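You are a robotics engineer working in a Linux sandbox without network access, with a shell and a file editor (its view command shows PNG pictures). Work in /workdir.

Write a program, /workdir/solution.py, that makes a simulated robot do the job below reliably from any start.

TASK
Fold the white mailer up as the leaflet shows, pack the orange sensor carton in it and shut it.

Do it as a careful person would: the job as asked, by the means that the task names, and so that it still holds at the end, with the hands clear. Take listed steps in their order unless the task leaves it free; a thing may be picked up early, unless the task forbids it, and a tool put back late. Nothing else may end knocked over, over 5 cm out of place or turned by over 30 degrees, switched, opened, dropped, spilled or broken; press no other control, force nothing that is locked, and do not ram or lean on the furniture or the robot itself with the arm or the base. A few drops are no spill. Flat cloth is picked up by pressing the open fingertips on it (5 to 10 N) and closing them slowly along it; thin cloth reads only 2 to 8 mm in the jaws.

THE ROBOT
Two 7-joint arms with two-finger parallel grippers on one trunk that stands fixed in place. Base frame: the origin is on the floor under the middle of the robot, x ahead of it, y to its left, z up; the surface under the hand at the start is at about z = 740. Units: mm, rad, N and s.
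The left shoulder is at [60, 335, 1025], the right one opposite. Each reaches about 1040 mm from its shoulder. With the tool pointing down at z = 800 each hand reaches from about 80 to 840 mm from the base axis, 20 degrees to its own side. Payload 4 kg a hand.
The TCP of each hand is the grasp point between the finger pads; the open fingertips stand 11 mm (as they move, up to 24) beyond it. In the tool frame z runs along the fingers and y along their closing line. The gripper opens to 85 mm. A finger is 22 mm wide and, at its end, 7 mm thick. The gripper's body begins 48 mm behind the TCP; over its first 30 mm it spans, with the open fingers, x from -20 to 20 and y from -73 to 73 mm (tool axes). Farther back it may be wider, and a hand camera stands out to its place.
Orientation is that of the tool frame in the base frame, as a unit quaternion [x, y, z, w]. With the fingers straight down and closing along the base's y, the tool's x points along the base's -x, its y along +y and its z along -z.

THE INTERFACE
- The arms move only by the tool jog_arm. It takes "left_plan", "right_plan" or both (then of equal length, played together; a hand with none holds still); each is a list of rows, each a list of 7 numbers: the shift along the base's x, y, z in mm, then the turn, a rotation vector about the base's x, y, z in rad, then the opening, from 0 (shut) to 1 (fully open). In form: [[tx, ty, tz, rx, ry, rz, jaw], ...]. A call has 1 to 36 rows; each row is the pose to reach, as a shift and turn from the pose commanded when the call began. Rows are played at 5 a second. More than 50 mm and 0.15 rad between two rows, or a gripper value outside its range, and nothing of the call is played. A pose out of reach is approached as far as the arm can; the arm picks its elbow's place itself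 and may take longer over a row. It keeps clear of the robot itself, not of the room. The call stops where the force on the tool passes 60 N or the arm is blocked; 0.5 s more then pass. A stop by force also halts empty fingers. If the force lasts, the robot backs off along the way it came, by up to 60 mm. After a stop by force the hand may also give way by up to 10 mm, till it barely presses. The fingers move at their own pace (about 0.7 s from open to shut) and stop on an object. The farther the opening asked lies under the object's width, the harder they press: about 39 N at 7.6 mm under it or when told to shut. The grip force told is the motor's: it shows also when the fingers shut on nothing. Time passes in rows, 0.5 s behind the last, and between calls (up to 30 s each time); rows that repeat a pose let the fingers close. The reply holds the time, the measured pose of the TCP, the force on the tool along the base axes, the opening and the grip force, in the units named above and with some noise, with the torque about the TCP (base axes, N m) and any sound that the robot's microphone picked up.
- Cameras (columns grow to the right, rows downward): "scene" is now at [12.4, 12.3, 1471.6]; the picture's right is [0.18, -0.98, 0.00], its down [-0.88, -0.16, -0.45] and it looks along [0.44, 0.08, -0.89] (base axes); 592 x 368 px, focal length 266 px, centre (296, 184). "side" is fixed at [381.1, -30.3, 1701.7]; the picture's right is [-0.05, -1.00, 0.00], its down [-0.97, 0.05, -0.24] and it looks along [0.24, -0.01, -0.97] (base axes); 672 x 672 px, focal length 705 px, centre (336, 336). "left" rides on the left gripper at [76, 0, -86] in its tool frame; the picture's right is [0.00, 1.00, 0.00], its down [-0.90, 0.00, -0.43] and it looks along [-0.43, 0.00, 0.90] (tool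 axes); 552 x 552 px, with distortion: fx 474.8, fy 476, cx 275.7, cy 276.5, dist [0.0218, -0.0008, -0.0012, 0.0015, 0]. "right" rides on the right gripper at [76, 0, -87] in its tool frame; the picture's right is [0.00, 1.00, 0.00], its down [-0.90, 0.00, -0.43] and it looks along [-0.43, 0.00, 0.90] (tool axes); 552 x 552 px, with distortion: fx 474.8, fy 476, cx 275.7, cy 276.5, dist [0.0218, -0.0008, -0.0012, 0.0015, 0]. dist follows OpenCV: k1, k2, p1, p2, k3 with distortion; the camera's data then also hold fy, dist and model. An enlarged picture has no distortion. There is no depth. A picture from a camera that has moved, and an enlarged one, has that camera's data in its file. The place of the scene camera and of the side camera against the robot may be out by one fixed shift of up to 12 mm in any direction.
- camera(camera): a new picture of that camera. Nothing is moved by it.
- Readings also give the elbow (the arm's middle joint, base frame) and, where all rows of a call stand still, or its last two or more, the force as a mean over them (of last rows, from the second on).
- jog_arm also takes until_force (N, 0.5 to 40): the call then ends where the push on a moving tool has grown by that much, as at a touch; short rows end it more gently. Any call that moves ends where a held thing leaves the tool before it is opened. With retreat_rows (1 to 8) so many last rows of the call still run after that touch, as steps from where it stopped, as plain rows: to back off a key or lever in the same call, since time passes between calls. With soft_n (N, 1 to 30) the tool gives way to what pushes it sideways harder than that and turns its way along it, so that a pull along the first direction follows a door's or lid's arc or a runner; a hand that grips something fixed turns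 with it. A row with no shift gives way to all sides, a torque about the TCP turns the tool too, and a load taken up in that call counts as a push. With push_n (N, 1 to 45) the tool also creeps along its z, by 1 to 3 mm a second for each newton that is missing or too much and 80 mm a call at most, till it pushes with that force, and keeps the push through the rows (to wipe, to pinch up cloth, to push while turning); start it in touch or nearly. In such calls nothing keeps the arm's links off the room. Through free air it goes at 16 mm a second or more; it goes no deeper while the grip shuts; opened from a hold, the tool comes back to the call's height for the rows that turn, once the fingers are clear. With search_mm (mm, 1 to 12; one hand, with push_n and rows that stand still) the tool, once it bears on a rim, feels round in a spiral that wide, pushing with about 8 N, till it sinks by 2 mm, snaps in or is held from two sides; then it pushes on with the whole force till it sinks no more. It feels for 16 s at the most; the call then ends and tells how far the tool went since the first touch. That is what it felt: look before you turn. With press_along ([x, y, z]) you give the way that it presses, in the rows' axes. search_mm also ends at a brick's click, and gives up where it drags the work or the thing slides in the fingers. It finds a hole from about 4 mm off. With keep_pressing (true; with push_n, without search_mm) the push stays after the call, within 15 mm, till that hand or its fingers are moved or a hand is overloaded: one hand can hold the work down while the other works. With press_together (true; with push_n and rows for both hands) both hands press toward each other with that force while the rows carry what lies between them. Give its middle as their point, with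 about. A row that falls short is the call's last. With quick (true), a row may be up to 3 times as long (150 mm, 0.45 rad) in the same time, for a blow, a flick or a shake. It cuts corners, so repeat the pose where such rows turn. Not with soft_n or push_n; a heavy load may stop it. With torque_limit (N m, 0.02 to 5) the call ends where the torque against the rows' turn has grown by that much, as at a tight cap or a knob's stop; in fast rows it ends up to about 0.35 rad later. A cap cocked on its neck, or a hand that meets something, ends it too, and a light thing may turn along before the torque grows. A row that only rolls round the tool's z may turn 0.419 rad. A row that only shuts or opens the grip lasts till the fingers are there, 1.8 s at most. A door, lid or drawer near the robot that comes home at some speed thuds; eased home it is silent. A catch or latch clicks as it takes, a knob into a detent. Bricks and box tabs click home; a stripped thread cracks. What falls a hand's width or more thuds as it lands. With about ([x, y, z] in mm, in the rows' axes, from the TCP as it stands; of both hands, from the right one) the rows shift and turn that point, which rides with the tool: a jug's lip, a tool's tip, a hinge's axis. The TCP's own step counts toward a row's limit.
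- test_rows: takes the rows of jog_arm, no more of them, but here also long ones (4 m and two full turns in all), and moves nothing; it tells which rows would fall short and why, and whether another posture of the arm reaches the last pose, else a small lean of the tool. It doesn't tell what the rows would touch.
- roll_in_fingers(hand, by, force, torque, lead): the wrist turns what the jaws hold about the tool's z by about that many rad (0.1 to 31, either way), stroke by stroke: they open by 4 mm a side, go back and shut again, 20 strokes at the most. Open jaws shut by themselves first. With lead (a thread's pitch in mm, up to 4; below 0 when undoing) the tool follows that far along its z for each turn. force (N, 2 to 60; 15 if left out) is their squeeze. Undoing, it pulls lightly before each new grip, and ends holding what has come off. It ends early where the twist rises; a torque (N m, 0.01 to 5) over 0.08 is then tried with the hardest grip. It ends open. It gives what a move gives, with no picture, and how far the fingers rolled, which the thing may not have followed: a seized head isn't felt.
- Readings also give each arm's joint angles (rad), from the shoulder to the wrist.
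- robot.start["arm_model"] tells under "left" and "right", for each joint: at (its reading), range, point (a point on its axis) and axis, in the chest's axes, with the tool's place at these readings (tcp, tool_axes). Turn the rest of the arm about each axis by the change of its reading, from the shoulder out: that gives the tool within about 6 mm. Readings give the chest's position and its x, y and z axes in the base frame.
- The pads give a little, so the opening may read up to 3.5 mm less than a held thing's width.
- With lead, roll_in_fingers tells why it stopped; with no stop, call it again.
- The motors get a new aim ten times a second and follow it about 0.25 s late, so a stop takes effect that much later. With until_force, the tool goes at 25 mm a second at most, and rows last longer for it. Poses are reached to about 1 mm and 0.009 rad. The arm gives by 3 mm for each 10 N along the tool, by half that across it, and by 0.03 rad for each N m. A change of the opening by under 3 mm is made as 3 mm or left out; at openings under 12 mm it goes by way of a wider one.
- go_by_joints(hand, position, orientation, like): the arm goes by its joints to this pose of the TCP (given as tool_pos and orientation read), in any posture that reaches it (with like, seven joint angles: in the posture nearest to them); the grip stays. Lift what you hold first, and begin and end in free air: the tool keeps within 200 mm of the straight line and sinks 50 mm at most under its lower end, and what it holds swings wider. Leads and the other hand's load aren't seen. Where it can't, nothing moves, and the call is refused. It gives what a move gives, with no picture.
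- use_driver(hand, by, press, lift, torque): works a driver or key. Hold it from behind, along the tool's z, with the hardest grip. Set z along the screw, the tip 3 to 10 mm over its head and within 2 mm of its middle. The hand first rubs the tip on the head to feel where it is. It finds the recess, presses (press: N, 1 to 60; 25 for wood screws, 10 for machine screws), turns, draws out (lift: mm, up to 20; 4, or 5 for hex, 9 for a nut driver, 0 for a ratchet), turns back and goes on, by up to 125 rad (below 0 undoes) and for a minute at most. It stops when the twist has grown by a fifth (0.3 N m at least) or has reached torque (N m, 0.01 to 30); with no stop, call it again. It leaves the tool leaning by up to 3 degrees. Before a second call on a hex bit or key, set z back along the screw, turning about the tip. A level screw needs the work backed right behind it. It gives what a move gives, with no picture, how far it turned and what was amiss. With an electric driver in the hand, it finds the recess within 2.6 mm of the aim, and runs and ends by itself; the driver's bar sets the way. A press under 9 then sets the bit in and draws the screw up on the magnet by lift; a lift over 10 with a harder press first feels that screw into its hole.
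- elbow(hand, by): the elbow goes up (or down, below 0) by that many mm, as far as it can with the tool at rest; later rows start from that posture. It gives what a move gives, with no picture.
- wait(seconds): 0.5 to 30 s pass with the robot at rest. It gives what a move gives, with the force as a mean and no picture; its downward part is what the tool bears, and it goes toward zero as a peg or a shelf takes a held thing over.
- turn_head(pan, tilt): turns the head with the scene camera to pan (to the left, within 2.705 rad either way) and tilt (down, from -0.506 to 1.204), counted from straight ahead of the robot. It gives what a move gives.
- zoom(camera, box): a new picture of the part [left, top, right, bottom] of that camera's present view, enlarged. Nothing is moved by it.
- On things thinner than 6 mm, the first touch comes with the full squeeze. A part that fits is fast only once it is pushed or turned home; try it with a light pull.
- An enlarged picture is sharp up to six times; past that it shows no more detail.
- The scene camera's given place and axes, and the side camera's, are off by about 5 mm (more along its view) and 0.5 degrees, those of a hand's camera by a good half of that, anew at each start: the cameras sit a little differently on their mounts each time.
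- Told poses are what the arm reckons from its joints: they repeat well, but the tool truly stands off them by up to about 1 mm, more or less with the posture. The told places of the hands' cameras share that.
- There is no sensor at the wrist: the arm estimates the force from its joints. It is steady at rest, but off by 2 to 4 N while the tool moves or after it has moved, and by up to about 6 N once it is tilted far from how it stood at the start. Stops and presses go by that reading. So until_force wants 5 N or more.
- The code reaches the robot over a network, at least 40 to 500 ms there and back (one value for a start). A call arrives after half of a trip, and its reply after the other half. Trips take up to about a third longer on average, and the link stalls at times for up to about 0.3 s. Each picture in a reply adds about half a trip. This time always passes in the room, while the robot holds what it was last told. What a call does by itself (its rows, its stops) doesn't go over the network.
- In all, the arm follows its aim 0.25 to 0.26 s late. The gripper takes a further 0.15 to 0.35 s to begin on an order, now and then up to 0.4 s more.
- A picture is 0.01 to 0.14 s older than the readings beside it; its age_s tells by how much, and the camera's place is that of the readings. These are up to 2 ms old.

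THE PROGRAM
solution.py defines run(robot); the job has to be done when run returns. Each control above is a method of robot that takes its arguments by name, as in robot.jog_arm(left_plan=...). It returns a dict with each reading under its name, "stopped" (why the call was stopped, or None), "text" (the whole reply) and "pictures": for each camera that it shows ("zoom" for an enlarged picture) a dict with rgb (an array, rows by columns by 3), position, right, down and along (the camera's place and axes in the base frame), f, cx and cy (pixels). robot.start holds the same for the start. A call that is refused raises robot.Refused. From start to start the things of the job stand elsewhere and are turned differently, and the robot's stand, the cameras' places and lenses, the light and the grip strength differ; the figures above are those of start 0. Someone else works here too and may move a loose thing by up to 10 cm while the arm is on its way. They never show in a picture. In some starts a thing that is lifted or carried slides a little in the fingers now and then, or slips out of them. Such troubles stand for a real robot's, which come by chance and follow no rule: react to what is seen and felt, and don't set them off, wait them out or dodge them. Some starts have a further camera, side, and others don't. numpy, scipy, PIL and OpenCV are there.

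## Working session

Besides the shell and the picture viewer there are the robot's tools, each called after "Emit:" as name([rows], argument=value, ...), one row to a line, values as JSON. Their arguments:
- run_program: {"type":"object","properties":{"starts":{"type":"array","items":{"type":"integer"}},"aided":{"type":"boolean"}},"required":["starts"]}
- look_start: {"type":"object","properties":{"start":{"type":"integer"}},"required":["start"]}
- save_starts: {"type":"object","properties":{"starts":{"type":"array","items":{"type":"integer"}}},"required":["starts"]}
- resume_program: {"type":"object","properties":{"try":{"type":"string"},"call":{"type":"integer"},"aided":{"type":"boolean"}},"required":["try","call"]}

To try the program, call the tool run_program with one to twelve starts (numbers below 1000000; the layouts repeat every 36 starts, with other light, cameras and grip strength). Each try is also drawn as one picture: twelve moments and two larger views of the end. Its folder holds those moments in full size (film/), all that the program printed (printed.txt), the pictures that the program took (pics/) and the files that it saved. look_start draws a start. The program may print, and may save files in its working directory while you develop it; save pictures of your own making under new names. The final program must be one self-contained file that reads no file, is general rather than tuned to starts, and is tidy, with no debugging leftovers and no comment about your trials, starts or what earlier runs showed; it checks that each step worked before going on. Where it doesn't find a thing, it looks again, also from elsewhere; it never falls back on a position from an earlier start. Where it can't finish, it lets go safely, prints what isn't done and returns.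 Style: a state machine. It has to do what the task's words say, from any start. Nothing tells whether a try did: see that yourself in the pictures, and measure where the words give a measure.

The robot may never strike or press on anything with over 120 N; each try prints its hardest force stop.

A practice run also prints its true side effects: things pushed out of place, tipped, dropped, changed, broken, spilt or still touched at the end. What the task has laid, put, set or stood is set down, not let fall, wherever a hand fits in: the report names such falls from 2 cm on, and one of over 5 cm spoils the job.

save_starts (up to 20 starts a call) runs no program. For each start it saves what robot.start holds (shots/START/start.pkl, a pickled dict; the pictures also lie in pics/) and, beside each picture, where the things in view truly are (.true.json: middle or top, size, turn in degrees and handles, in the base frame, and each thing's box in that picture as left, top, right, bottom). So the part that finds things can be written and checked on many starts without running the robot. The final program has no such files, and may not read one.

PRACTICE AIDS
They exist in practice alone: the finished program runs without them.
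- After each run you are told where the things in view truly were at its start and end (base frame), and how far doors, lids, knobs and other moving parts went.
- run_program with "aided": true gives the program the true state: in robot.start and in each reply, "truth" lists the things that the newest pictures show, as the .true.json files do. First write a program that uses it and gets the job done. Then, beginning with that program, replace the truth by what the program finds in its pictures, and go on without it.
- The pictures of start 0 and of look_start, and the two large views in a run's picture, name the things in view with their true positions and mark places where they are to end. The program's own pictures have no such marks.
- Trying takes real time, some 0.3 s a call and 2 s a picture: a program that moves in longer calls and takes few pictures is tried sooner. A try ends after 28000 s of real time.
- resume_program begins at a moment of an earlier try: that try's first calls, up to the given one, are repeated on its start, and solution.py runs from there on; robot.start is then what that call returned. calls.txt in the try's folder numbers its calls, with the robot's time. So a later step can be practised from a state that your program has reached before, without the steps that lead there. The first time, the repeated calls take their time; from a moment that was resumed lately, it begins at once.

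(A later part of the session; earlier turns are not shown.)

```bash
cd /workdir; cat src/c_arm.py
```

```text
# ---------------------------------------------------------------- the arms

def hand_balls(pose):
    """Balls (x, y, z, radius) that cover a hand with its camera and wrist."""
    half, tip = pose.jaw / 2, tip_length(pose.jaw)
    balls = [(0, 0, -85, 42), (0, 0, -125, 44), (0, 0, -165, 46), (0, 0, -205, 50),
             (81, 0, -100, 33), (55, 0, -100, 26), (-40, 0, -102, 30)]
    for s in SIDES:
        balls += [(0, s * (half + 4), tip - 8, 12), (0, s * (half + 6), tip - 26, 14),
                  (0, s * (half * 0.8 + 22), tip - 48, 18), (0, s * 50, -58, 26), (60, s * 24, -155, 31)]
    balls = np.array(balls, float)
    return np.c_[balls[:, :3] @ pose.axes.T + pose.at, balls[:, 3]]


def ball_gap(a, b):
    return (np.linalg.norm(a[:, None, :3] - b[:, :3], axis=2) - a[:, None, 3] - b[:, 3]).min()


class Arm:
    """The kinematics of one arm."""

    def __init__(self, model, chest, chest_axes):
        self.zero = np.array(model["at"])
        self.limits = np.array(model["range"])
        self.points = np.array(model["point"]) @ chest_axes + chest
        self.joint_axes = unit(model["axis"]) @ chest_axes
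        self.tcp = np.array(model["tcp"]) @ chest_axes + chest
        tool_axes = np.array(model["tool_axes"]) @ chest_axes
        self.tool_axes = axes(tool_axes[2], tool_axes[0])
        self.span = np.linalg.norm(np.diff(self.points[1::2], axis=0), axis=1).sum()
        self.hand_length = np.linalg.norm(self.tcp - self.points[5])

    def forward(self, joints):
        """The tool's place and axes, and a point and the axis of each joint."""
        turn, shift = np.eye(3), np.zeros(3)
        points, joint_axes = np.empty((2, 7, 3))
        for i, angle in enumerate(joints - self.zero):
            points[i], joint_axes[i] = turn @ self.points[i] + shift, turn @ self.joint_axes[i]
            turn = turn @ rot(self.joint_axes[i] * angle)
            shift = points[i] - turn @ self.points[i]
        return turn @ self.tcp + shift, turn @ self.tool_axes, points, joint_axes

    def follow(self, pose, joints):
        """The joints that the arm comes to from these for the pose, or None."""
        if self.slack(pose) < 0:
            return None
        low, high = self.limits.T
        for i in range(40):
            at, tool_axes, points, joint_axes = self.forward(joints)
            error = np.r_[(pose.at - at) / 300, cv2.Rodrigues(pose.axes @ tool_axes.T)[0].ravel()]
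            if np.abs(error).max() < 1e-3 and i > 8:
                break
            jacobian = np.r_[np.cross(joint_axes, at - points).T / 300, joint_axes.T]
            inverse = jacobian.T @ np.linalg.inv(jacobian @ jacobian.T + 1e-3 * np.eye(6))
            off_limits = -0.3 * ((2 * joints - low - high) / (high - low)) ** 7
            step = inverse @ error + (np.eye(7) - inverse @ jacobian) @ off_limits
            joints = np.clip(joints + step * min(1, 0.4 / (np.abs(step).max() + 1e-9)), low, high)
        return joints if np.abs(error).max() < 5e-3 else None

    def reach(self, pose, joints):
        """Like follow, but the wrist may roll the other way round."""
        found = [self.follow(pose, np.r_[joints[:6], roll]) for roll in (joints[6], 0, -1.8, 1.8)]
        return min((q for q in found if q is not None), default=None,
                   key=lambda q: 0.3 * np.abs(q - joints)[:6].sum() - 5 * min(self.margin(q), 0.4))

    def slack(self, pose):
        """How far the wrist is from being too near to the shoulder, or too far from it."""
        distance = np.linalg.norm(pose.at - pose.axes[:, 2] * self.hand_length - self.points[1])
        return min(distance - 0.35 * self.span, self.span - 3 - distance)

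    def margin(self, joints):
        return np.minimum(joints - self.limits[:, 0], self.limits[:, 1] - joints).min()

    def balls(self, joints, pose):
        """Balls that cover the arm and its hand."""
        points = self.forward(joints)[2]
        links = np.r_[np.linspace(points[1], points[3], 12), np.linspace(points[3], points[5], 10)]
        return np.r_[np.c_[links, np.full(len(links), 58)], hand_balls(pose)]


def between(a, b, share):
    return Pose(a.at + (b.at - a.at) * share, rot(rotvec(b.axes @ a.axes.T) * share) @ a.axes, b.jaw)


def raised(pose, by):
    return pose._replace(at=pose.at + EZ * by)


def rest_pose(side):
    return Pose(vec(420, -side * 400, TABLE_Z + 300), axes(-EZ, EX), 30)


class Body:
    """The robot's two hands, moved along ways of poses in the base frame."""

    def __init__(self, robot):
        self.robot, self.reading, self.clicks = robot, robot.start, 0
        chest = np.array(robot.start["chest position"]), np.array(robot.start["chest axes"])
        self.arms = {s: Arm(robot.start["arm_model"][HAND[s]], *chest) for s in SIDES}
        self.aim = {s: self.pose(s) for s in SIDES}

    def call(self, control, **arguments):
        try:
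            reply = getattr(self.robot, control)(**arguments)
        except self.robot.Refused as refusal:
            raise Setback(f"{control} was refused: {refusal}")
        if "left_tool_pos" in reply:
            self.reading = reply
        self.clicks += "click" in reply["text"]
        return reply

    def read(self, side, name):
        return np.array(self.reading[f"{HAND[side]}_{name}"], float)

    def pose(self, side):
        return Pose(self.read(side, "tool_pos"), Rotation.from_quat(self.read(side, "orientation")).as_matrix(),
                    self.width(side))

    def width(self, side):
        return float(self.read(side, "gripper_width"))

    def joints(self, side):
        return self.read(side, "joint angles")

    def balls(self, side):
        return self.arms[side].balls(self.joints(side), self.pose(side))

    def settle(self, side):
        """Takes the hand's measured pose as the one that it was last told."""
        self.aim[side] = self.pose(side)._replace(jaw=self.aim[side].jaw)

    def wait(self, seconds):
        self.call("wait", seconds=seconds)

    def go(self, side, way, step=30, **options):
        return self.go_both({side: way}, step, **options)

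    def go_both(self, ways, step=30, turn=0.12, **options):
        """Moves the hands through their poses in step; returns whether they got to the end without a touch."""
        rows = self.cut_into_rows(ways, step, turn)
        while rows:
            batch = []
            for row in rows[:36]:
                if any(np.linalg.norm(rotvec(row[s].axes @ self.aim[s].axes.T)) > 2.9 for s in ways):
                    break
                batch.append(row)
            plans = {HAND[s] + "_plan": [self.plan_row(s, row[s]) for row in batch] for s in ways}
            reply = self.call("jog_arm", **plans, **options)
            if reply["stopped"]:
                rows = rows[self.note_stop(batch, reply["stopped"]):]
                if "as much as was asked" in reply["stopped"]:
                    return False
                if "left the tool" not in reply["stopped"]:
                    raise Setback(reply["stopped"].split(";")[0])
            else:
                self.aim.update(batch[-1])
                rows = rows[len(batch):]
                if "short by" in reply["text"]:
                    for side in ways:
                        self.settle(side)
                    raise Setback("a pose was out of reach")
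        return True

    def cut_into_rows(self, ways, step, turn):
        rows, last = [], {s: self.aim[s] for s in ways}
        for i in range(max(map(len, ways.values()))):
            goal = {s: way[min(i, len(way) - 1)] for s, way in ways.items()}
            count = max(max(np.linalg.norm(goal[s].at - last[s].at) / step,
                            np.linalg.norm(rotvec(goal[s].axes @ last[s].axes.T)) / turn) for s in ways)
            count = max(1, int(np.ceil(count - 1e-6)))
            rows += [{s: between(last[s], goal[s], (k + 1) / count) for s in ways} for k in range(count)]
            last = goal
        return rows

    def plan_row(self, side, pose):
        aim = self.aim[side]
        return np.r_[pose.at - aim.at, rotvec(pose.axes @ aim.axes.T), np.clip(pose.jaw / FULL_OPENING, 0, 1)].tolist()

    def note_stop(self, batch, reason):
        """Works out where a stopped call has left each hand's aim; returns how many rows were played in full."""
        row = re.search(r"row (\d+)", reason)
        played = min(int(row.group(1)) if row else len(batch), len(batch)) - 1
        for side in SIDES:
            if side not in batch[0]:
                self.settle(side)
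                continue
            a, b = batch[played - 1][side] if played else self.aim[side], batch[played][side]
            line = b.at - a.at
            share = np.clip((self.pose(side).at - a.at) @ line / max(line @ line, 1e-6), -3, 1)
            self.aim[side] = between(a, b, max(share, 0))._replace(at=a.at + line * share)
        return played

    def bear_down(self, side, force):
        """The hand presses down, and keeps doing so until it is moved again."""
        self.go(side, [self.aim[side]] * 3, push_n=force, keep_pressing=True, press_along=[0, 0, -1])
        self.settle(side)

    def route(self, side, goal, room):
        """A way to the goal, as low as leaves the hand some room; room tells how much its balls have."""
        arm, start, joints = self.arms[side], self.aim[side], self.joints(side)
        end = arm.reach(goal, joints)
        if end is None:
            raise Setback("a pose is out of reach")
        shares = np.arange(1, 9) / 8
        turns = [arm.forward(joints + (end - joints) * share)[1] for share in shares[:-1]] + [goal.axes]
        wanted = min(25, room(hand_balls(start)), room(hand_balls(goal))) - 3
        top, best = max(start.at[2], goal.at[2]), (-np.inf, None)
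        for height in (None, top, top + 50, top + 100, top + 160):
            a, b = (pose if height is None else raised(pose, height - pose.at[2]) for pose in (start, goal))
            way = [Pose(a.at + (b.at - a.at) * share, turn, goal.jaw) for share, turn in zip(shares, turns)]
            way = [a] * (a is not start) + way + [goal] * (b is not goal)
            checks = [between(p, q, share) for p, q in zip([start] + way, way) for share in (0.33, 0.67, 1)]
            least = min(room(hand_balls(pose)) if arm.slack(pose) > 0 else -999 for pose in checks)
            if least >= wanted:
                return way
            best = max(best, (least, way), key=lambda entry: entry[0])
        return best[1]

    def travel(self, goals, room):
        """Takes hands through free air to their goals."""
        ways = {}
        for side, goal in goals.items():
            self.settle(side)
            other = self.balls(-side)
            way = self.route(side, goal, lambda balls: min(room(balls), ball_gap(balls, other)))
            ways[side] = way
        self.go_both(ways, step=48, turn=0.145)
        for side in goals:
            self.settle(side)
```

```bash
cd /workdir; cat dev/ops.py
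```

```text
DOWN=A(0,0,-1); EX,EY,EZ=np.eye(3)
def box(b):
    b.take(b.r.wait(seconds=0.5)); m=b.T['white mailer']; return Frame(m['centre'][0],m['centre'][1],rad(m['yaw']))
def lean(s,beta): return A(-s*np.cos(rad(beta)),0,-np.sin(rad(beta)))
HAND={-1:'left',1:'right'}
both=lambda f:{HAND[s]:f(s) for s in(-1,1)}
def pad(F,p,z,cam,w,toward=None,jaw=None):
    """pose with the tip edge of the pad that lies `toward` (None: the middle) at p"""
    R=frame(z,cam); off=0 if toward is None else np.sign(R[:,1]@toward)*w/2
    P,R,j=F.tool(p,z,cam,w,(0,off)); return P,R,(j if jaw is None else jaw)
def say(b,*a):
    F=lambda h:h[0].upper()+'(%.0f %.0f %.0f|%.1f)'%(*b.force(h),b.last[h+'_gripper_width'])
    print(f"{b.last['clock']:.0f}",*a,F('left'),F('right'),b.angles())
def snap(b,M,half=230): b.look('scene',M.p(0,30,40),half)
def carton(b):
    c=b.T['orange sensor carton']; return Frame(c['centre'][0],c['centre'][1],rad(c['yaw']))
def move_carton(b,h,C,D,x=(1,0,0),z1=0,high=120):
    P=lambda F,z,w:(F.p(0,0,27+z),F.R@frame(DOWN,x),w/85.3)
    travel(b,**{h:P(C,high,75)})
    b.go(**{h:[P(C,20,75),P(C,0,75),P(C,0,37),P(C,0,37)]},step=20); print('grip',b.last[h+'_gripper_width'],b.last[h+'_grip_force'])
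    b.go(**{h:[P(C,high,37),P(D,high,37),P(D,z1+10,37)]})
    b.go(**{h:[P(D,z1,37),P(D,z1,55),P(D,z1,55)]},step=4)
    b.go(**{h:[P(D,high,55)]})
W0=Frame(0,0,rad(-90))
def home_pose(s): return W0.tool((s*280+60,400,240),DOWN,(0,-1,0),30)
def home(b): travel(b,**both(home_pose))
def hold_pose(M,s,x,y,z,beta=50):
    """shut fingers leaning to the hand's own side"""
    return W0.tool(W0.inv(M.p(x,y,z+7*np.cos(rad(beta)))),lean(s,beta),(0,-1,0))

def bear(b,h,n):
    p,R=b.cmd[h]; b.go(**{h:[(p,R,None)]*3},push_n=n,keep_pressing=True,press_along=[0,0,-1]); say(b,'bear')
def press(b,h,pose,n):
    b.go(**{h:[pose(12),pose(2)]},step=25); bear(b,h,n)
def release(b,h,up=120):
    p,R=b.meas(h); b.cmd[h]=(p,R); b.go(**{h:[(p+EZ*20,R,None),(p+EZ*up,R,None)]}); b.cmd[h]=b.meas(h)
def raise_panel(b,h,M,edge,out,R,cam,w=0,n=16,top=90):
    H=edge-out*R
    P=lambda r,a,dz=0:pad(M,H+out*(r*np.cos(rad(a))+11)+EZ*(r*np.sin(rad(a))+dz),DOWN,cam,w)
    b.go(**{h:[P(R+5,0,8)]}); b.go(**{h:[P(R+4,0,-.5)]},step=5); f0=b.force(h); d=7.
    for _ in range(3):
        b.go(**{h:[P(R-d,0,-.5)]},step=5); f=(b.force(h)-f0)@M.R@out
        if f>0.88*n: break
        d+=min(6,(n-f)*0.6)
    arc=[P(R-d*np.interp(a,(30,60,90),(1,.5,.35)),a,-.5) for a in np.arange(5,top+1,5)]
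    b.go(**{h:arc},step=6)
    b.go(**{h:[P(R+15,top)]},step=8)
def over(M,edge,out,cam,w=0,z=120): return pad(M,edge+out*16+EZ*z,DOWN,cam,w)
def front_wall(b,M,s):
    h,g=HAND[s],HAND[-s]; x=28; edge=A(x,-106.7,0); cam=-EY
    hold=lambda z:hold_pose(M,-s,x,24,z)
    travel(b,**{h:over(M,edge,-EY,cam),g:hold(120)}); press(b,g,hold,32)
    raise_panel(b,h,M,edge,-EY,55.2,cam)
    S=lambda y,z:pad(M,A(x,y-11,z),DOWN,cam,0)
    T=lambda a,r=44:S(-51.5-r*np.cos(rad(a))-1.5*np.sin(rad(a)),1.5+r*np.sin(rad(a))-1.5*np.cos(rad(a)))
    b.go(**{h:[S(-105,70),S(-105,28)]}); b.go(**{h:[S(-75,36)]+[T(a) for a in(90,105,120,130,137)]},step=8); say(b,137)
    for a in(141,145): b.go(**{h:[T(a)]}); say(b,a)
    b.take(b.r.wait(seconds=9)); say(b,'held')
    b.go(**{h:[T(a) for a in(130,115,100,85)]+[S(-75,44),S(-75,120)]},step=12); say(b,'free')
    b.go(**{g:[hold(10),hold(120)]})
def steer(b,h,M,N,cam):
    Q=lambda F,w=3,jaw=0,z=30:pad(F,A(-28*cam[0],-53,z),DOWN,cam,w,None,jaw)
    travel(b,**{h:Q(M,50,None,120)}); b.go(**{h:[Q(M,50,None,38),Q(M,20,None,33),Q(M),Q(M)]},step=15); say(b,'pinch')
    Fs=[Frame(*(M.o+(N.o-M.o)*t)[:2],M.yaw+(N.yaw-M.yaw)*t) for t in np.arange(1,13)/12]
    b.go(**{h:[Q(F) for F in Fs]},step=15,turn=0.08); say(b,'moved')
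    b.go(**{h:[Q(N,40,None,36)]*3+[Q(N,40,None,120)]}); say(b,'free')
def flap_hold(M,s,x=170,y=0,w=80,beta=60):
    """open fingers on the flat side flap"""
    return lambda z:M.tool((s*x,y,z+7*np.cos(rad(beta))),lean(s,beta),(0,0,1),w)
def tuck_up(b,M,s):
    h,g=HAND[s],HAND[-s]; edge=A(0,255,0)
    hold=lambda z:hold_pose(M,-s,0,140,z)
    travel(b,**{h:over(M,edge,EY,-EY),g:hold(120)}); press(b,g,hold,32)
    raise_panel(b,h,M,edge,EY,48.9,-EY)
    b.go(**{h:[over(M,edge,EY,-EY)],g:[hold(10),hold(120)]}); say(b,'free')
def back_wall(b,M,s):
    h,g=HAND[s],HAND[-s]; x=0; cam=A(s,0,0)
    def Q(a,r,w=3,jaw=0,d=18,dy=0):
        lam=rad(np.clip(a-100,0,20)); u=A(0,-np.sin(lam),np.cos(lam))
        return pad(M,A(x,51.5+r*np.cos(rad(a))+dy,1.5+r*np.sin(rad(a)))+d*u,-u,cam,w,None,jaw)
    hold=flap_hold(M,-s)
    travel(b,**{h:Q(0,154.6,70,None,100,18),g:hold(100)}); press(b,g,hold,30)
    b.go(**{h:[Q(0,154.6,70,None,40,18),Q(0,154.6,70,None,18,18),Q(0,154.6,20,None,18,-8),Q(0,154.6,10,None,18,-2),Q(0,154.6),Q(0,154.6)]},step=10); say(b,'pinch')
    for A_ in((0,5,10),(15,20,25),(30,40,50),(60,70,80),(90,100),(110,120),(130,),(140,),(145,),(150,),(155,)):
        b.go(**{h:[Q(a,154.6+np.interp(a,(30,60),(2,1))) for a in A_]},step=12); say(b,A_[-1])
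    snap(b,M)
    b.take(b.r.wait(seconds=9)); say(b,'held')
    b.go(**{h:[Q(a,155) for a in(140,125,110,95,85)]}); say(b,85)
    b.go(**{h:[Q(85,155,50,None)]*3+[Q(85,155,50,None,70)]}); say(b,'free')
    b.go(**{g:[hold(10),hold(120)]})
def ear(b,M,s,w,beta=19,z=25):
    """w: -1 front, +1 back"""
    h=HAND[s]; t=lean(s,beta)
    F=lambda x,y,o=32,jaw=None,dz=0:pad(M,A(s*x,w*y,z+dz),t,EZ,o,-w*EY,jaw)
    travel(b,**{h:F(175,98,dz=30)})
    b.go(**{h:[F(150,98),F(114,98),F(114,80)]},step=20)
    b.go(**{h:[F(*p) for p in((114,50),(110,36),(100,29),(85,26))]},step=8); say(b,'85')
    b.go(**{h:[F(*p) for p in((74,27,27),(62,33,21))]},step=6); say(b,'62')
    b.go(**{h:[F(57,42,11),F(57,48,4),F(57,48,4)]},step=6); say(b,'pinch')
    b.go(**{h:[F(57,40,13),F(60,33,20),F(72,27,27),F(90,26),F(150,26)]},step=8); say(b,'out')
def ears(b,M,s):
    g=HAND[-s]; hold=flap_hold(M,-s)
    travel(b,**{g:hold(100)}); press(b,g,hold,25)
    ear(b,M,s,-1); ear(b,M,s,1)
    b.go(**{g:[hold(10),hold(120)],HAND[s]:[(b.cmd[HAND[s]][0]+A(0,-s*30,120),b.cmd[HAND[s]][1],None)]})
def base_hold(M,s,x=22,y=-8,beta=82):
    return lambda z:M.tool((s*x,y,z+1),lean(s,beta)+EY*0.11,-EY)
def wall_pose(M,s,z,w=3,jaw=0,x=55,beta=77): return pad(M,A(s*x,-51.5,z),lean(s,beta),s*EX,w,None,jaw)
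def wall_hold(b,M,s,x=55,z=32,beta=77):
    g=HAND[s]; Q=lambda *a:wall_pose(M,s,*a,x=x,beta=beta)
    travel(b,**{g:Q(130,30,None)})
    b.go(**{g:[Q(70,30,None),Q(z,30,None),Q(z,12,None),Q(z),Q(z)]},step=20); bear(b,g,22)
def wall_free(b,M,s):
    Q=lambda *a:wall_pose(M,s,*a)
    g=HAND[s]; p,R=b.meas(g); b.cmd[g]=(p,R); b.go(**{g:[(p+EZ*7,R,0)]+[(p+EZ*7,R,0.35)]*3+[(p+EZ*110,R,None)]})
def side_lift(b,M,s):
    h,g=HAND[s],HAND[-s]; out=s*EX; edge=A(s*203.8,-3,0); hold=base_hold(M,-s)
    travel(b,**{h:over(M,edge,out,out,32),g:hold(120)}); press(b,g,hold,28)
    raise_panel(b,h,M,edge,out,57,out,32,n=12)
    b.go(**{h:[over(M,edge,out,out,32)]}); say(b,'free')
def side_raise(b,M,s):
    h=HAND[s]; y=-15
    Q=lambda a,w=3,jaw=0,d=20,dx=0,r=59:pad(M,A(s*(88.3+r*np.cos(rad(a))+dx),y,1.5+r*np.sin(rad(a))+d),DOWN,-EY,w,None,jaw)
    travel(b,**{h:Q(0,78,None,110,28)})
    b.go(**{h:[Q(0,78,None,45,28),Q(0,78,None,9,28),Q(0,50,None,12,12),Q(0,24,None,20,-7),Q(0,10,None,20,-2),Q(0),Q(0)]},step=10); say(b,'pinch')
    for A_ in((10,20),(30,40,50),(60,70,80),(90,)):
        b.go(**{h:[Q(a,r=60) for a in A_]},step=8)
    b.take(b.r.wait(seconds=3))
    b.go(**{h:[Q(70),Q(50)]+[Q(50,44,None,20,8)]*3+[Q(50,44,None,75,8)]}); say(b,'free')
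def ridge_pose(M,s,x,z): return pad(M,A(s*x,-10,z),A(0,0.21,-1),s*EX,0)
def side_ridge(b,M,s):
    h=HAND[s]; C=lambda x,z:ridge_pose(M,s,x,z)
    travel(b,**{h:C(185,130)})
    b.go(**{h:[C(185,84),C(125,84),C(100,68),C(88,67)]}); say(b,'swept')
    for p in((85,63),(81,58),(78,53),(78,48)):
        b.go(**{h:[C(*p)]},step=8); say(b,p)
    b.take(b.r.wait(seconds=6))
    b.go(**{h:[C(82,58),C(95,70),C(140,90),C(170,130)]},step=12); say(b,'free')
def side_roll(b,M,s):
    h=HAND[s]; y=-12
    F=lambda x,z,o=44,jaw=None:pad(M,A(s*x,y,z),DOWN,-EY,o,-s*EX,jaw)
    travel(b,**{h:F(185,125)}); b.go(**{h:[F(185,60)]})
    b.go(**{h:[F(*p) for p in((150,62),(125,72),(100,78),(80,76),(64,68),(56,56),(54,42),(56,26))]},step=8); say(b)
    for p in((61,22,30),(71,21,20),(77,22,14),(80,24,10,0),(86,24,10,0),(86,22,14),(86,12,14)):
        r=b.go(**{h:[F(*p),F(*p)]},step=8); say(b,p)
    b.go(**{h:[F(83,15,14)]+[F(70,22,30)]*2+[F(70,90,30)]}); say(b,'free')
    C=lambda x,z:ridge_pose(M,s,x,z)
    travel(b,**{h:C(82,95)}); b.go(**{h:[C(82,64)]}); b.go(**{h:[C(82,48)]},step=4); say(b,'seat')
    b.go(**{h:[C(82,130)]}); say(b,'free')
def side_up(b,M,s):
    side_lift(b,M,s); side_raise(b,M,s)
    release(b,HAND[-s],140)
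def side_in(b,M,s):
    wall_hold(b,M,-s); M=box(b); side_ridge(b,M,s); side_roll(b,M,s); wall_free(b,M,-s)

def overfold(b,M,s,w,top=162):
    h=HAND[s]; x=s*28; tilt=rad(15); t=A(0,-w*np.sin(tilt),-np.cos(tilt)); cam=w*EY
    def S(y,z):
        P,R,j=pad(M,A(x,w*y,z),t,cam,0); return P+R[:,0]*11,R,j
    T=lambda a,r=44:S(51.5+r*np.cos(rad(a))+1.5*np.sin(rad(a)),1.5+r*np.sin(rad(a))-1.5*np.cos(rad(a)))
    if w>0: travel(b,**{h:S(150,250)}); b.go(**{h:[S(150,40)]})
    else: travel(b,**{h:S(110,250)}); b.go(**{h:[S(110,28)]})
    b.go(**{h:[S(75,38)]+[T(a) for a in(90,105,120,135)]},step=10); say(b,135)
    for a in(145,152,157,top): b.go(**{h:[T(a)]},step=8); say(b,a)
    b.take(b.r.wait(seconds=10)); say(b,'held')
    b.go(**{h:[T(a) for a in(150,135,120,105,90)]+([S(140,45),S(140,250)] if w>0 else [S(75,44),S(85,120)])},step=15); say(b,'free')

def pack_pose(M,y,z,w): return (M.p(-10,y,z+tip_len(42)+15),M.R@frame(DOWN,-EX),w/85.3)
def pack(b,M):
    h='left'; C=carton(b)
    if np.cos(C.yaw-M.yaw)<0: C=Frame(*C.o[:2],C.yaw+np.pi)
    G=lambda z,w:(C.p(0,0,z+tip_len(42)+15),C.R@frame(DOWN,-EX),w/85.3)
    travel(b,**{h:G(90,70)}); b.go(**{h:[G(25,70),G(0,70),G(0,37),G(0,37)]},step=20); say(b,'grip')
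    b.go(**{h:[G(70,37)]})
    P=lambda *a:pack_pose(M,*a)
    V=lambda y:(M.p(-210,y,110),P(0,0,37)[1],37/85.3)
    b.go(**{h:[V(max(-50,M.inv(C.o)[1]-60)),V(-50),P(-50,72,37)]},step=40); say(b,'above')
    b.go(**{h:[P(-1,68,37),P(-1,10,37)]},step=12); say(b,'low')
    b.go(**{h:[P(-1,3,37)]},step=4); say(b,'down')
    b.go(**{h:[P(-1,3,50)]*2+[P(-1,60,50),P(-50,70,50),P(-50,120,50)]},step=15); say(b,'out',b.T['orange sensor carton']['centre'])
def wing_pose(M,s,x,y,o=32,jaw=None): return pad(M,A(s*x,y,117),lean(s,19),EZ,o,-EY,jaw)
def lid_hold(b,M,s):
    h=HAND[s]; F=lambda *a:wing_pose(M,s,*a)
    travel(b,**{h:F(160,30,50)}); b.go(**{h:[F(52,30,50),F(52,44,15),F(52,50,3,0),F(52,50,3,0)]},step=15); say(b,'lid hold')
def lid_free(b,M,s):
    h=HAND[s]; F=lambda *a:wing_pose(M,s,*a)
    b.go(**{h:[F(52,32,40)]*3+[F(150,32,40)]},step=20)
def wing(b,M,s):
    h=HAND[s]; F=lambda *a:wing_pose(M,s,*a)
    travel(b,**{h:F(160,75)})
    b.go(**{h:[F(106,75)]},step=20)
    b.go(**{h:[F(*p) for p in((106,50),(102,36),(92,29),(77,26))]},step=8); say(b,'77')
    b.go(**{h:[F(*p) for p in((66,27,27),(54,33,21))]},step=6); say(b,'54')
    b.go(**{h:[F(49,42,11),F(49,48,4),F(49,48,4)]},step=6); say(b,'pinch')
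def wing_free(b,M,s):
    F=lambda *a:wing_pose(M,s,*a)
    b.go(**{HAND[s]:[F(49,40,15),F(52,33,23),F(64,27,30),F(82,26,34),F(150,26,34)]},step=12); say(b,'wing free')
def on_tuck(lam,tau,r,off=1.5):
    a,t=rad(lam),rad(lam+tau)
    return A(0,51.5-99.6*np.sin(a)-r*np.sin(t)+off*np.cos(t),56.5+99.6*np.cos(a)+r*np.cos(t)+off*np.sin(t))
def tuck(b,M,s):
    h=HAND[s]; T=lambda tau:pad(M,on_tuck(0,tau,36,5)+A(0,3.5*np.cos(rad(min(tau,90))),-3.5),DOWN,s*EX,0)
    travel(b,**{h:pad(M,A(0,90,235),DOWN,s*EX,0)}); b.go(**{h:[pad(M,A(0,90,188),DOWN,s*EX,0),T(0)]})
    for A_ in((15,30),(45,60),(75,90),(100,108)): b.go(**{h:[T(a) for a in A_]},step=8); say(b,A_[-1])
    b.go(**{h:[T(90),T(70),pad(M,A(0,25,225),DOWN,s*EX,0)]},step=15); say(b,'free')
def ridge_hold(M,s,w=66): return lambda z:pad(M,A(s*95,-5,56.5+z),lean(s,68),s*EX,w)
def shut_pose(M,s,lam,tau,w=62): return pad(M,on_tuck(lam,tau,28,5)+A(0,3.5,-3.5),DOWN,s*EX,w,-EY)
def shut(b,M,s):
    h,g=HAND[s],HAND[-s]; hold=ridge_hold(M,-s); S=lambda *a:shut_pose(M,s,*a)
    travel(b,**{g:hold(70),h:S(-5,20)}); press(b,g,hold,25)
    for p in((3,55),(6,70),(12,85),(25,98),(40,112),(50,122),(58,126),(65,124)):
        b.go(**{h:[S(*p)]},step=8); say(b,p)
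        
    V=lambda y,z,w:pad(M,A(0,y,z),DOWN,s*EX,w,-EY)
    for p in((-40,68,62),(-46,65,65),(-54,61,70),(-56,56,70),(-56,53,70)):
        b.go(**{h:[V(*p)]},step=4); say(b,p)
    b.take(b.r.wait(seconds=6)); b.go(**{h:[V(-56,64,70)]},step=4); say(b,'off'); b.go(**{h:[V(-56,220,70)]}); say(b,'free'); release(b,g)
```

```bash
cd /workdir; cat src/e_vision.py
```

```text
# ---------------------------------------------------------------- pictures

TALLEST = 275.0  # nothing on the table is higher than the leaflet
WOOD_TO_CARD = 0.43  # how much lower log(red / blue) is on white card than on the wood


def sample(image, pixels):
    u, v = np.float32(pixels - 0.5).reshape(-1, pixels.shape[-2], 2).transpose(2, 0, 1)
    return cv2.remap(image, u, v, cv2.INTER_LINEAR, borderMode=cv2.BORDER_REPLICATE).reshape(pixels.shape[:-1])


class Camera:
    """A pinhole camera; fix is the shift and turn of its mount against what the robot tells, in the mount's axes."""

    def __init__(self, picture, fix=np.zeros(6), mount=np.eye(3)):
        self.picture, self.mount = picture, mount
        self.eye = np.array(picture["position"]) + mount @ fix[:3]
        self.axes = rot(mount @ fix[3:]) @ np.array([picture["right"], picture["down"], picture["along"]]).T
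        self.focal = vec(picture["f"], picture.get("fy", picture["f"]))
        self.centre = vec(picture["cx"], picture["cy"])
        self.size = vec(*picture["rgb"].shape[1::-1])

    def project(self, points):
        local = (points - self.eye) @ self.axes
        x, y = np.moveaxis(local[..., :2] / np.maximum(local[..., 2:], 1), -1, 0)
        k1, k2, p1, p2, k3 = self.picture.get("dist", np.zeros(5))
        r2 = np.minimum(x * x + y * y, 2)
        radial = 1 + r2 * (k1 + r2 * (k2 + r2 * k3))
        bent = [x * radial + 2 * p1 * x * y + p2 * (r2 + 2 * x * x), y * radial + p1 * (r2 + 2 * y * y) + 2 * p2 * x * y]
        return np.stack(bent, -1) * self.focal + self.centre

    def rays(self, pixels):
        plane = (pixels - self.centre) / self.focal
        k1 = self.picture.get("dist", np.zeros(5))[0]
        plane = plane / (1 + k1 * (plane ** 2).sum(-1, keepdims=True))
        return np.concatenate([plane, np.ones_like(plane[..., :1])], -1) @ self.axes.T

    def scale(self, point):
        """Pixels to the mm at this point."""
        return self.focal[0] / ((point - self.eye) @ self.axes[:, 2])


class View:
    """A picture, made ready for finding card in it; balls cover what of the robot may be in the way."""

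    def __init__(self, camera, balls):
        self.camera = camera
        rgb = camera.picture["rgb"].astype(np.float32)
        self.rgb = cv2.GaussianBlur(rgb, (0, 0), 1.0) + 4
        self.blue = cv2.GaussianBlur(rgb[..., 2] + 0.3 * rgb[..., 1], (0, 0), 0.6)
        clear = np.ones(rgb.shape[:2], np.uint8)
        for ball in balls:
            way = ball[:3] - camera.eye
            depth, distance = way @ camera.axes[:, 2], np.linalg.norm(way)
            if depth > ball[3] * 1.2 and depth > 0.4 * distance:
                radius = camera.focal[0] * (ball[3] + 2) / depth * (distance / depth) ** 0.5
                cv2.circle(clear, np.int32(camera.project(ball[:3])), int(radius) + 1, 0, -1)
        self.clear = clear.astype(np.float32)
        warmth = np.log(self.rgb[..., 0] / self.rgb[..., 2])
        lit = (clear > 0) & (self.rgb.mean(2) > 40)
        if lit.mean() < 0.05:
            raise Setback("the picture is dark or blocked")
        wood = lit & (np.abs(warmth - np.percentile(warmth[lit], 88)) < 0.2)
        self.wood_colour = np.median(self.rgb[wood], 0)
        self.warmth = warmth - np.median(warmth[wood])
        self.light = self.rgb.mean(2) / self.wood_colour.mean()
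        white = np.clip((-self.warmth / WOOD_TO_CARD - 0.25) * 2.5, 0, 1) * np.clip((self.light - 0.25) * 5, 0, 1)
        self.cardness = (2 * white - 1) * self.clear

    def sees(self, pixels):
        inside = ((pixels > 1) & (pixels < self.camera.size - 1)).all(-1)
        return inside & (sample(self.clear, pixels) > 0.99)

    def on_table(self, image, points):
        """The image's values at points in space, and 0 where the picture doesn't reach."""
        pixels = self.camera.project(points)
        return sample(image, pixels) * ((pixels > 0) & (pixels < self.camera.size)).all(-1)

    def silhouette(self, mailer):
        mask = np.zeros(self.clear.shape, np.uint8)
        for face in mailer.faces():
            cv2.fillPoly(mask, [np.int32((self.camera.project(face) - 0.5) * 16)], 1, shift=4)
        return mask

    def rims(self, mailer):
        """The rim points at which the picture should turn darker: their numbers, flat places, pixels and normals."""
        camera = self.camera
        middle = mailer.place(RIM_PANEL, RIM_PLACE + EZ * CARD / 2)
        to_eye = np.einsum("nij,ni->nj", mailer.turns[RIM_PANEL], unit(camera.eye - middle))
        flat = RIM_PLACE + np.outer(to_eye[:, 2] > 0, EZ * CARD)
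        points = mailer.place(RIM_PANEL, flat)
        pixels = camera.project(points)
        along = camera.project(mailer.place(RIM_PANEL, flat + np.cross(EZ, RIM_OUTWARD))) - pixels
        normals = unit(along[:, ::-1] * (1, -1) + 1e-9)
        outward = ((camera.project(mailer.place(RIM_PANEL, flat + RIM_OUTWARD)) - pixels) * normals).sum(1)
        normals *= np.where(outward < 0, -1, 1)[:, None]
        depth = (points - camera.eye) @ camera.axes[:, 2]
        before, beyond = (mailer.first_hit(camera.eye, camera.rays(pixels + normals * k)) for k in (-1.5, 2.5))
        dark_edge = RIM_CUT & ((to_eye * RIM_OUTWARD).sum(1) > 0.25) & (beyond > depth - 8)
        shown = (np.abs(before - depth) < 8) & (np.abs(to_eye[:, 2]) > 0.15) & (np.isinf(beyond) | dark_edge)
        shown &= self.sees(pixels - normals * 3) & self.sees(pixels + normals * 3)
        return np.flatnonzero(shown), flat[shown], pixels[shown], normals[shown]

    def drops(self, pixels, normals, reach):
        """How far along each normal, within reach, the picture turns darker most clearly, and by what share."""
        offsets = np.arange(-reach - 1.5, reach + 1.6, 0.5)
        profile = sample(self.blue, pixels[:, None] + normals[:, None] * offsets[:, None])
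        drop = (profile[:, :-4] - profile[:, 4:]) / (np.maximum(profile[:, :-4], profile[:, 4:]) + 10)
        slope, offsets = profile[:, 1:-3] - profile[:, 3:-1], offsets[2:-2]
        peak = (slope[:, 1:-1] >= slope[:, :-2]) & (slope[:, 1:-1] > slope[:, 2:])
        merit = peak * np.minimum(drop[:, 1:-1], 0.35) * (1 - 0.5 * (offsets[1:-1] / (reach + 0.5)) ** 2)
        best, rows = merit.argmax(1) + 1, np.arange(len(pixels))
        a, b, c = (slope[rows, best + k] for k in (-1, 0, 1))
        between = np.clip(0.5 * (a - c) / np.minimum(a - 2 * b + c, -1e-6), -1, 1)
        return offsets[best] + 0.5 * between, np.where(merit.max(1) > 0, drop[rows, best], 0)


def fit_rims(views, build, spread, reaches):
    """Finds the parameters with which the mailer's rims lie on the pictures' edges.

    build(parameters) gives the mailer and a camera for each view; spread is how far each parameter may be from 0.
    Returns the parameters, their standard errors, and the share of the rim points that found their edge.
    """
    values, nudges = np.zeros(len(spread)), np.diag(spread * 1e-3)
    for reach in reaches:
        mailer, cameras = build(values)
        matches = []
        for view, camera in zip(views, cameras):
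            view.camera = camera
            numbers, flat, pixels, normals = view.rims(mailer)
            if len(numbers) < 12:
                raise Setback("too little of the mailer is in view")
            scale = camera.scale(mailer.frame.origin)
            offsets, drop = view.drops(pixels, normals, max(1.5, round(reach * scale)))
            matches.append((RIM_PANEL[numbers], flat, pixels + normals * offsets[:, None], normals / scale, drop))
        strength = np.clip((np.concatenate([match[-1] for match in matches]) - 0.08) / 0.15, 0, 1)

        def misses(parameters):
            model, eyes = build(parameters)
            return np.concatenate([((eye.project(model.place(panel, flat)) - found) * across).sum(1)
                                   for eye, (panel, flat, found, across, _) in zip(eyes, matches)])

        miss = misses(values)
        jacobian = np.stack([(misses(values + nudge) - miss) / nudge.sum() for nudge in nudges], 1)
        for _ in range(4):
            weight = strength / (1 + (miss / (0.3 * reach)) ** 2) ** 2
            normal = (jacobian.T * weight) @ jacobian + np.diag(spread ** -2.0)
            step = -np.linalg.solve(normal, jacobian.T @ (weight * miss) + values / spread ** 2)
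            values, miss = values + step, miss + jacobian @ step
    return values, np.sqrt(np.diag(np.linalg.inv(normal))), np.mean((strength > 0.3) & (np.abs(miss) < 1.2))


def table_grid(low, high, cell):
    x, y = np.meshgrid(np.arange(low[0], high[0], cell), np.arange(low[1], high[1], cell), indexing="ij")
    return np.stack([x, y, np.full(x.shape, TABLE_Z)], -1)


def search_mailer(view, mailer, yaws, cell=4.0):
    """The frames at which the mailer's silhouette suits the picture best, the best first."""
    grid = table_grid((-40, -800), (1200, 800), cell)
    seen = view.on_table(view.cardness, grid).astype(np.float32)
    eye, origin = view.camera.eye, mailer.frame.origin
    size, found = int(720 / cell), []
    for yaw in yaws:
        shape = np.zeros((size, size), np.uint8)
        for face in mailer.moved(Frame(*origin[:2], yaw)).faces():
            shadow = eye + (face - eye) * (eye[2] - TABLE_Z) / (eye[2] - face[:, 2:])
            cv2.fillPoly(shape, [np.int32(((shadow - origin)[:, 1::-1] / cell + size // 2) * 16)], 1, shift=4)
        around = cv2.dilate(shape, np.ones((9, 9), np.uint8)) - shape
        pattern = np.float32(shape / shape.sum() - around / around.sum())
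        score = cv2.filter2D(seen, -1, pattern, borderType=cv2.BORDER_CONSTANT)
        best = np.unravel_index(score.argmax(), score.shape)
        found.append((score[best] / 2, Frame(*grid[best][:2], yaw)))
    return max(found, key=lambda entry: entry[0])


def calibrate(scene, hand_views, mailer):
    """Fits the flat blank and the mounts of the scene camera and of one hand's camera to all views at once."""
    views = [scene] + hand_views
    told = [view.camera for view in views]

    def build(values):
        fixes = [values[3:9]] + [values[9:]] * len(hand_views)
        return (mailer.moved(Frame(*(mailer.frame.place + values[:3]))),
                [Camera(camera.picture, fix, camera.mount) for camera, fix in zip(told, fixes)])

    spread = np.r_[30, 30, 0.1, [10] * 3, [0.01] * 3, [3] * 3, [0.005] * 3]
    values, _, share = fit_rims(views, build, spread, (24, 16, 12, 8, 5, 3, 2, 2))
    return values[3:9], build(values)[0], share


Carton = namedtuple("Carton", "frame size")


def carton_faces(camera, carton, lift):
    """The pixel outlines of the carton's silhouette and top."""
    corners = vec(*[(x, y, z) for z in (0, 1) for x in (-0.5, 0.5) for y in (-0.5, 0.5)]) * carton.size + EZ * lift
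    pixels = np.int32((camera.project(carton.frame.to_base(corners)) - 0.5) * 16)
    return cv2.convexHull(pixels), cv2.convexHull(pixels[4:])


def orangeness(view):
    redness = np.log(view.rgb[..., 0] / view.rgb[..., 1]) - np.log(view.wood_colour[0] / view.wood_colour[1])
    return np.clip((view.warmth - 0.2) * 4, 0, 1) * np.clip((redness - 0.12) * 6, 0, 1) * view.clear


def spot_carton(view, near):
    """Roughly where the orange patch is that looks most like a part of the carton, or None."""
    count, _, stats, middles = cv2.connectedComponentsWithStats(np.uint8(orangeness(view) > 0.5))
    best = (0, None)
    for area, pixel in zip(stats[1:count, cv2.CC_STAT_AREA], middles[1:]):
        ray = view.camera.rays(pixel + 0.5)
        point = view.camera.eye + ray * (TABLE_Z + CARTON[2] / 2 - view.camera.eye[2]) / ray[2]
        area = area / view.camera.scale(point) ** 2
        merit = min(area, 900) / (100 + np.linalg.norm(point - near))
        if 200 < area < 9000 and merit > best[0]:
            best = (merit, point)
    return best[1]


def fit_carton(view, mailer, near):
    """The carton's pose near this point, lying flat or on its long side, and how well it fits (at best 1)."""
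    camera, orange = view.camera, orangeness(view)
    white = np.maximum(view.cardness, 0)
    behind = cv2.dilate(view.silhouette(mailer), np.ones((5, 5), np.uint8))
    on_side = np.float32((2 * orange - 1) * view.clear)
    on_top = np.float32(on_side + white * np.where(behind, 1.1, 1.8) * (1 - orange))
    middle = np.int32(camera.size // 2)

    def match(size, place, yaw, reach):
        carton = Carton(Frame(*place[:2], yaw), size)
        anchor = camera.project(carton.frame.to_base(EZ * size[2] / 2))
        shift = middle - np.int32(anchor)
        whole, top = (cv2.fillConvexPoly(np.zeros_like(on_top), face + shift * 16, 1, shift=4)
                      for face in carton_faces(camera, carton, 0))
        x, y, w, h = cv2.boundingRect(np.uint8(whole))
        kernel_anchor = (int(middle[0] - x), int(middle[1] - y))
        score = sum(cv2.filter2D(evidence, -1, pattern[y:y + h, x:x + w], anchor=kernel_anchor,
                                 borderType=cv2.BORDER_CONSTANT)
                    for evidence, pattern in ((on_top, top), (on_side, whole - top)))
        window = cv2.circle(np.zeros(score.shape, np.uint8), np.int32(anchor), int(reach * camera.scale(place)), 1, -1)
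        _, peak, _, pixel = cv2.minMaxLoc(score, window)
        ray = camera.rays(anchor + pixel - np.int32(anchor))
        point = camera.eye + ray * (TABLE_Z + size[2] / 2 - camera.eye[2]) / ray[2]
        return peak, size, point, yaw, peak / whole.sum()

    best = max((match(size, near, yaw, 65) for size in (CARTON, CARTON[[0, 2, 1]])
                for yaw in rad(np.arange(0, 180, 10))), key=lambda entry: entry[0])
    for step in (4, 2, 1, 0.5):
        best = max((match(size, best[2], best[3] + rad(step * k), 8) for k in (-1, 0, 1)
                    for size in ((CARTON, CARTON[[0, 2, 1]]) if step > 2 else (best[1],))), key=lambda entry: entry[0])
    return Carton(Frame(*best[2][:2], best[3]), best[1]), best[4]


class Table:
    """Distances over the table's plane: to its edge, to anything that lies on it, and to anything tall."""

    CELL, LOW, HIGH = 4.0, vec(0, -700), vec(1100, 700)

    def __init__(self, view, mailer, carton):
        grid = table_grid(self.LOW, self.HIGH, self.CELL)
        known = view.silhouette(mailer)
        cv2.fillConvexPoly(known, carton_faces(view.camera, carton, 0)[0], 1, shift=4)
        known = cv2.dilate(known, np.ones((7, 7), np.uint8)) | (view.clear == 0)
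        known = view.on_table(np.float32(known), grid) > 0
        red, green = (np.log(view.rgb[..., i] / view.wood_colour[i]) for i in (0, 1))
        woody = (view.warmth > -0.17) & (view.light > 0.45) & (np.abs(red - green + 0.03) < 0.14)
        wood = self.opened((view.on_table(np.float32(woody), grid) > 0.5) & ~known, 20)
        cord = cv2.morphologyEx(view.warmth, cv2.MORPH_BLACKHAT, np.ones((9, 9), np.uint8)) > 0.15
        _, labels = cv2.connectedComponents(np.uint8(wood | known))
        wood &= labels == labels[self.cells(mailer.frame.origin)]
        top = cv2.fillConvexPoly(np.zeros(wood.shape, np.uint8), cv2.convexHull(cv2.findNonZero(np.uint8(wood))), 1)
        self.inside = self.distance(top == 0) - self.distance(top > 0)
        free = ~known & (self.inside > 10)
        other = free & (view.on_table(np.float32(~woody), grid) > 0.5)
        tall = other & (self.distance(self.opened(other, 28)) < 24)
        self.eye = view.camera.eye
        foot = ((self.eye[:2] - self.LOW) / self.CELL)[::-1]
        for factor in 1 + 0.02 * 2.0 ** np.arange(5):
            stretch = cv2.getRotationMatrix2D(foot, 0, factor)
            tall |= cv2.warpAffine(np.uint8(tall), stretch, tall.shape[::-1]) > 0
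        self.from_tall = self.distance(tall)
        self.from_things = self.distance(tall | (free & (view.on_table(np.float32(cord), grid) > 0.3)))

    def opened(self, mask, width):
        return cv2.morphologyEx(np.uint8(mask), cv2.MORPH_OPEN, np.ones((int(width / self.CELL),) * 2, np.uint8)) > 0

    def distance(self, mask):
        return np.minimum(cv2.distanceTransform(np.uint8(~mask), cv2.DIST_L2, 5) * self.CELL, 500)

    def cells(self, points):
        cell = np.clip(np.round((points[..., :2] - self.LOW) / self.CELL), 0, (self.HIGH - self.LOW) // self.CELL - 1)
        return cell[..., 0].astype(int), cell[..., 1].astype(int)

    def room(self, balls):
        """How far these balls are from the leaflet, which leans away from the robot."""
        height = balls[:, 2] - TABLE_Z
        below = balls[:, :2] + unit(self.eye[:2] - balls[:, :2]) * 0.35 * np.maximum(height, 0)[:, None]
        return (np.hypot(self.from_tall[self.cells(below)], np.maximum(height - TALLEST, 0)) - balls[:, 3]).min()
```

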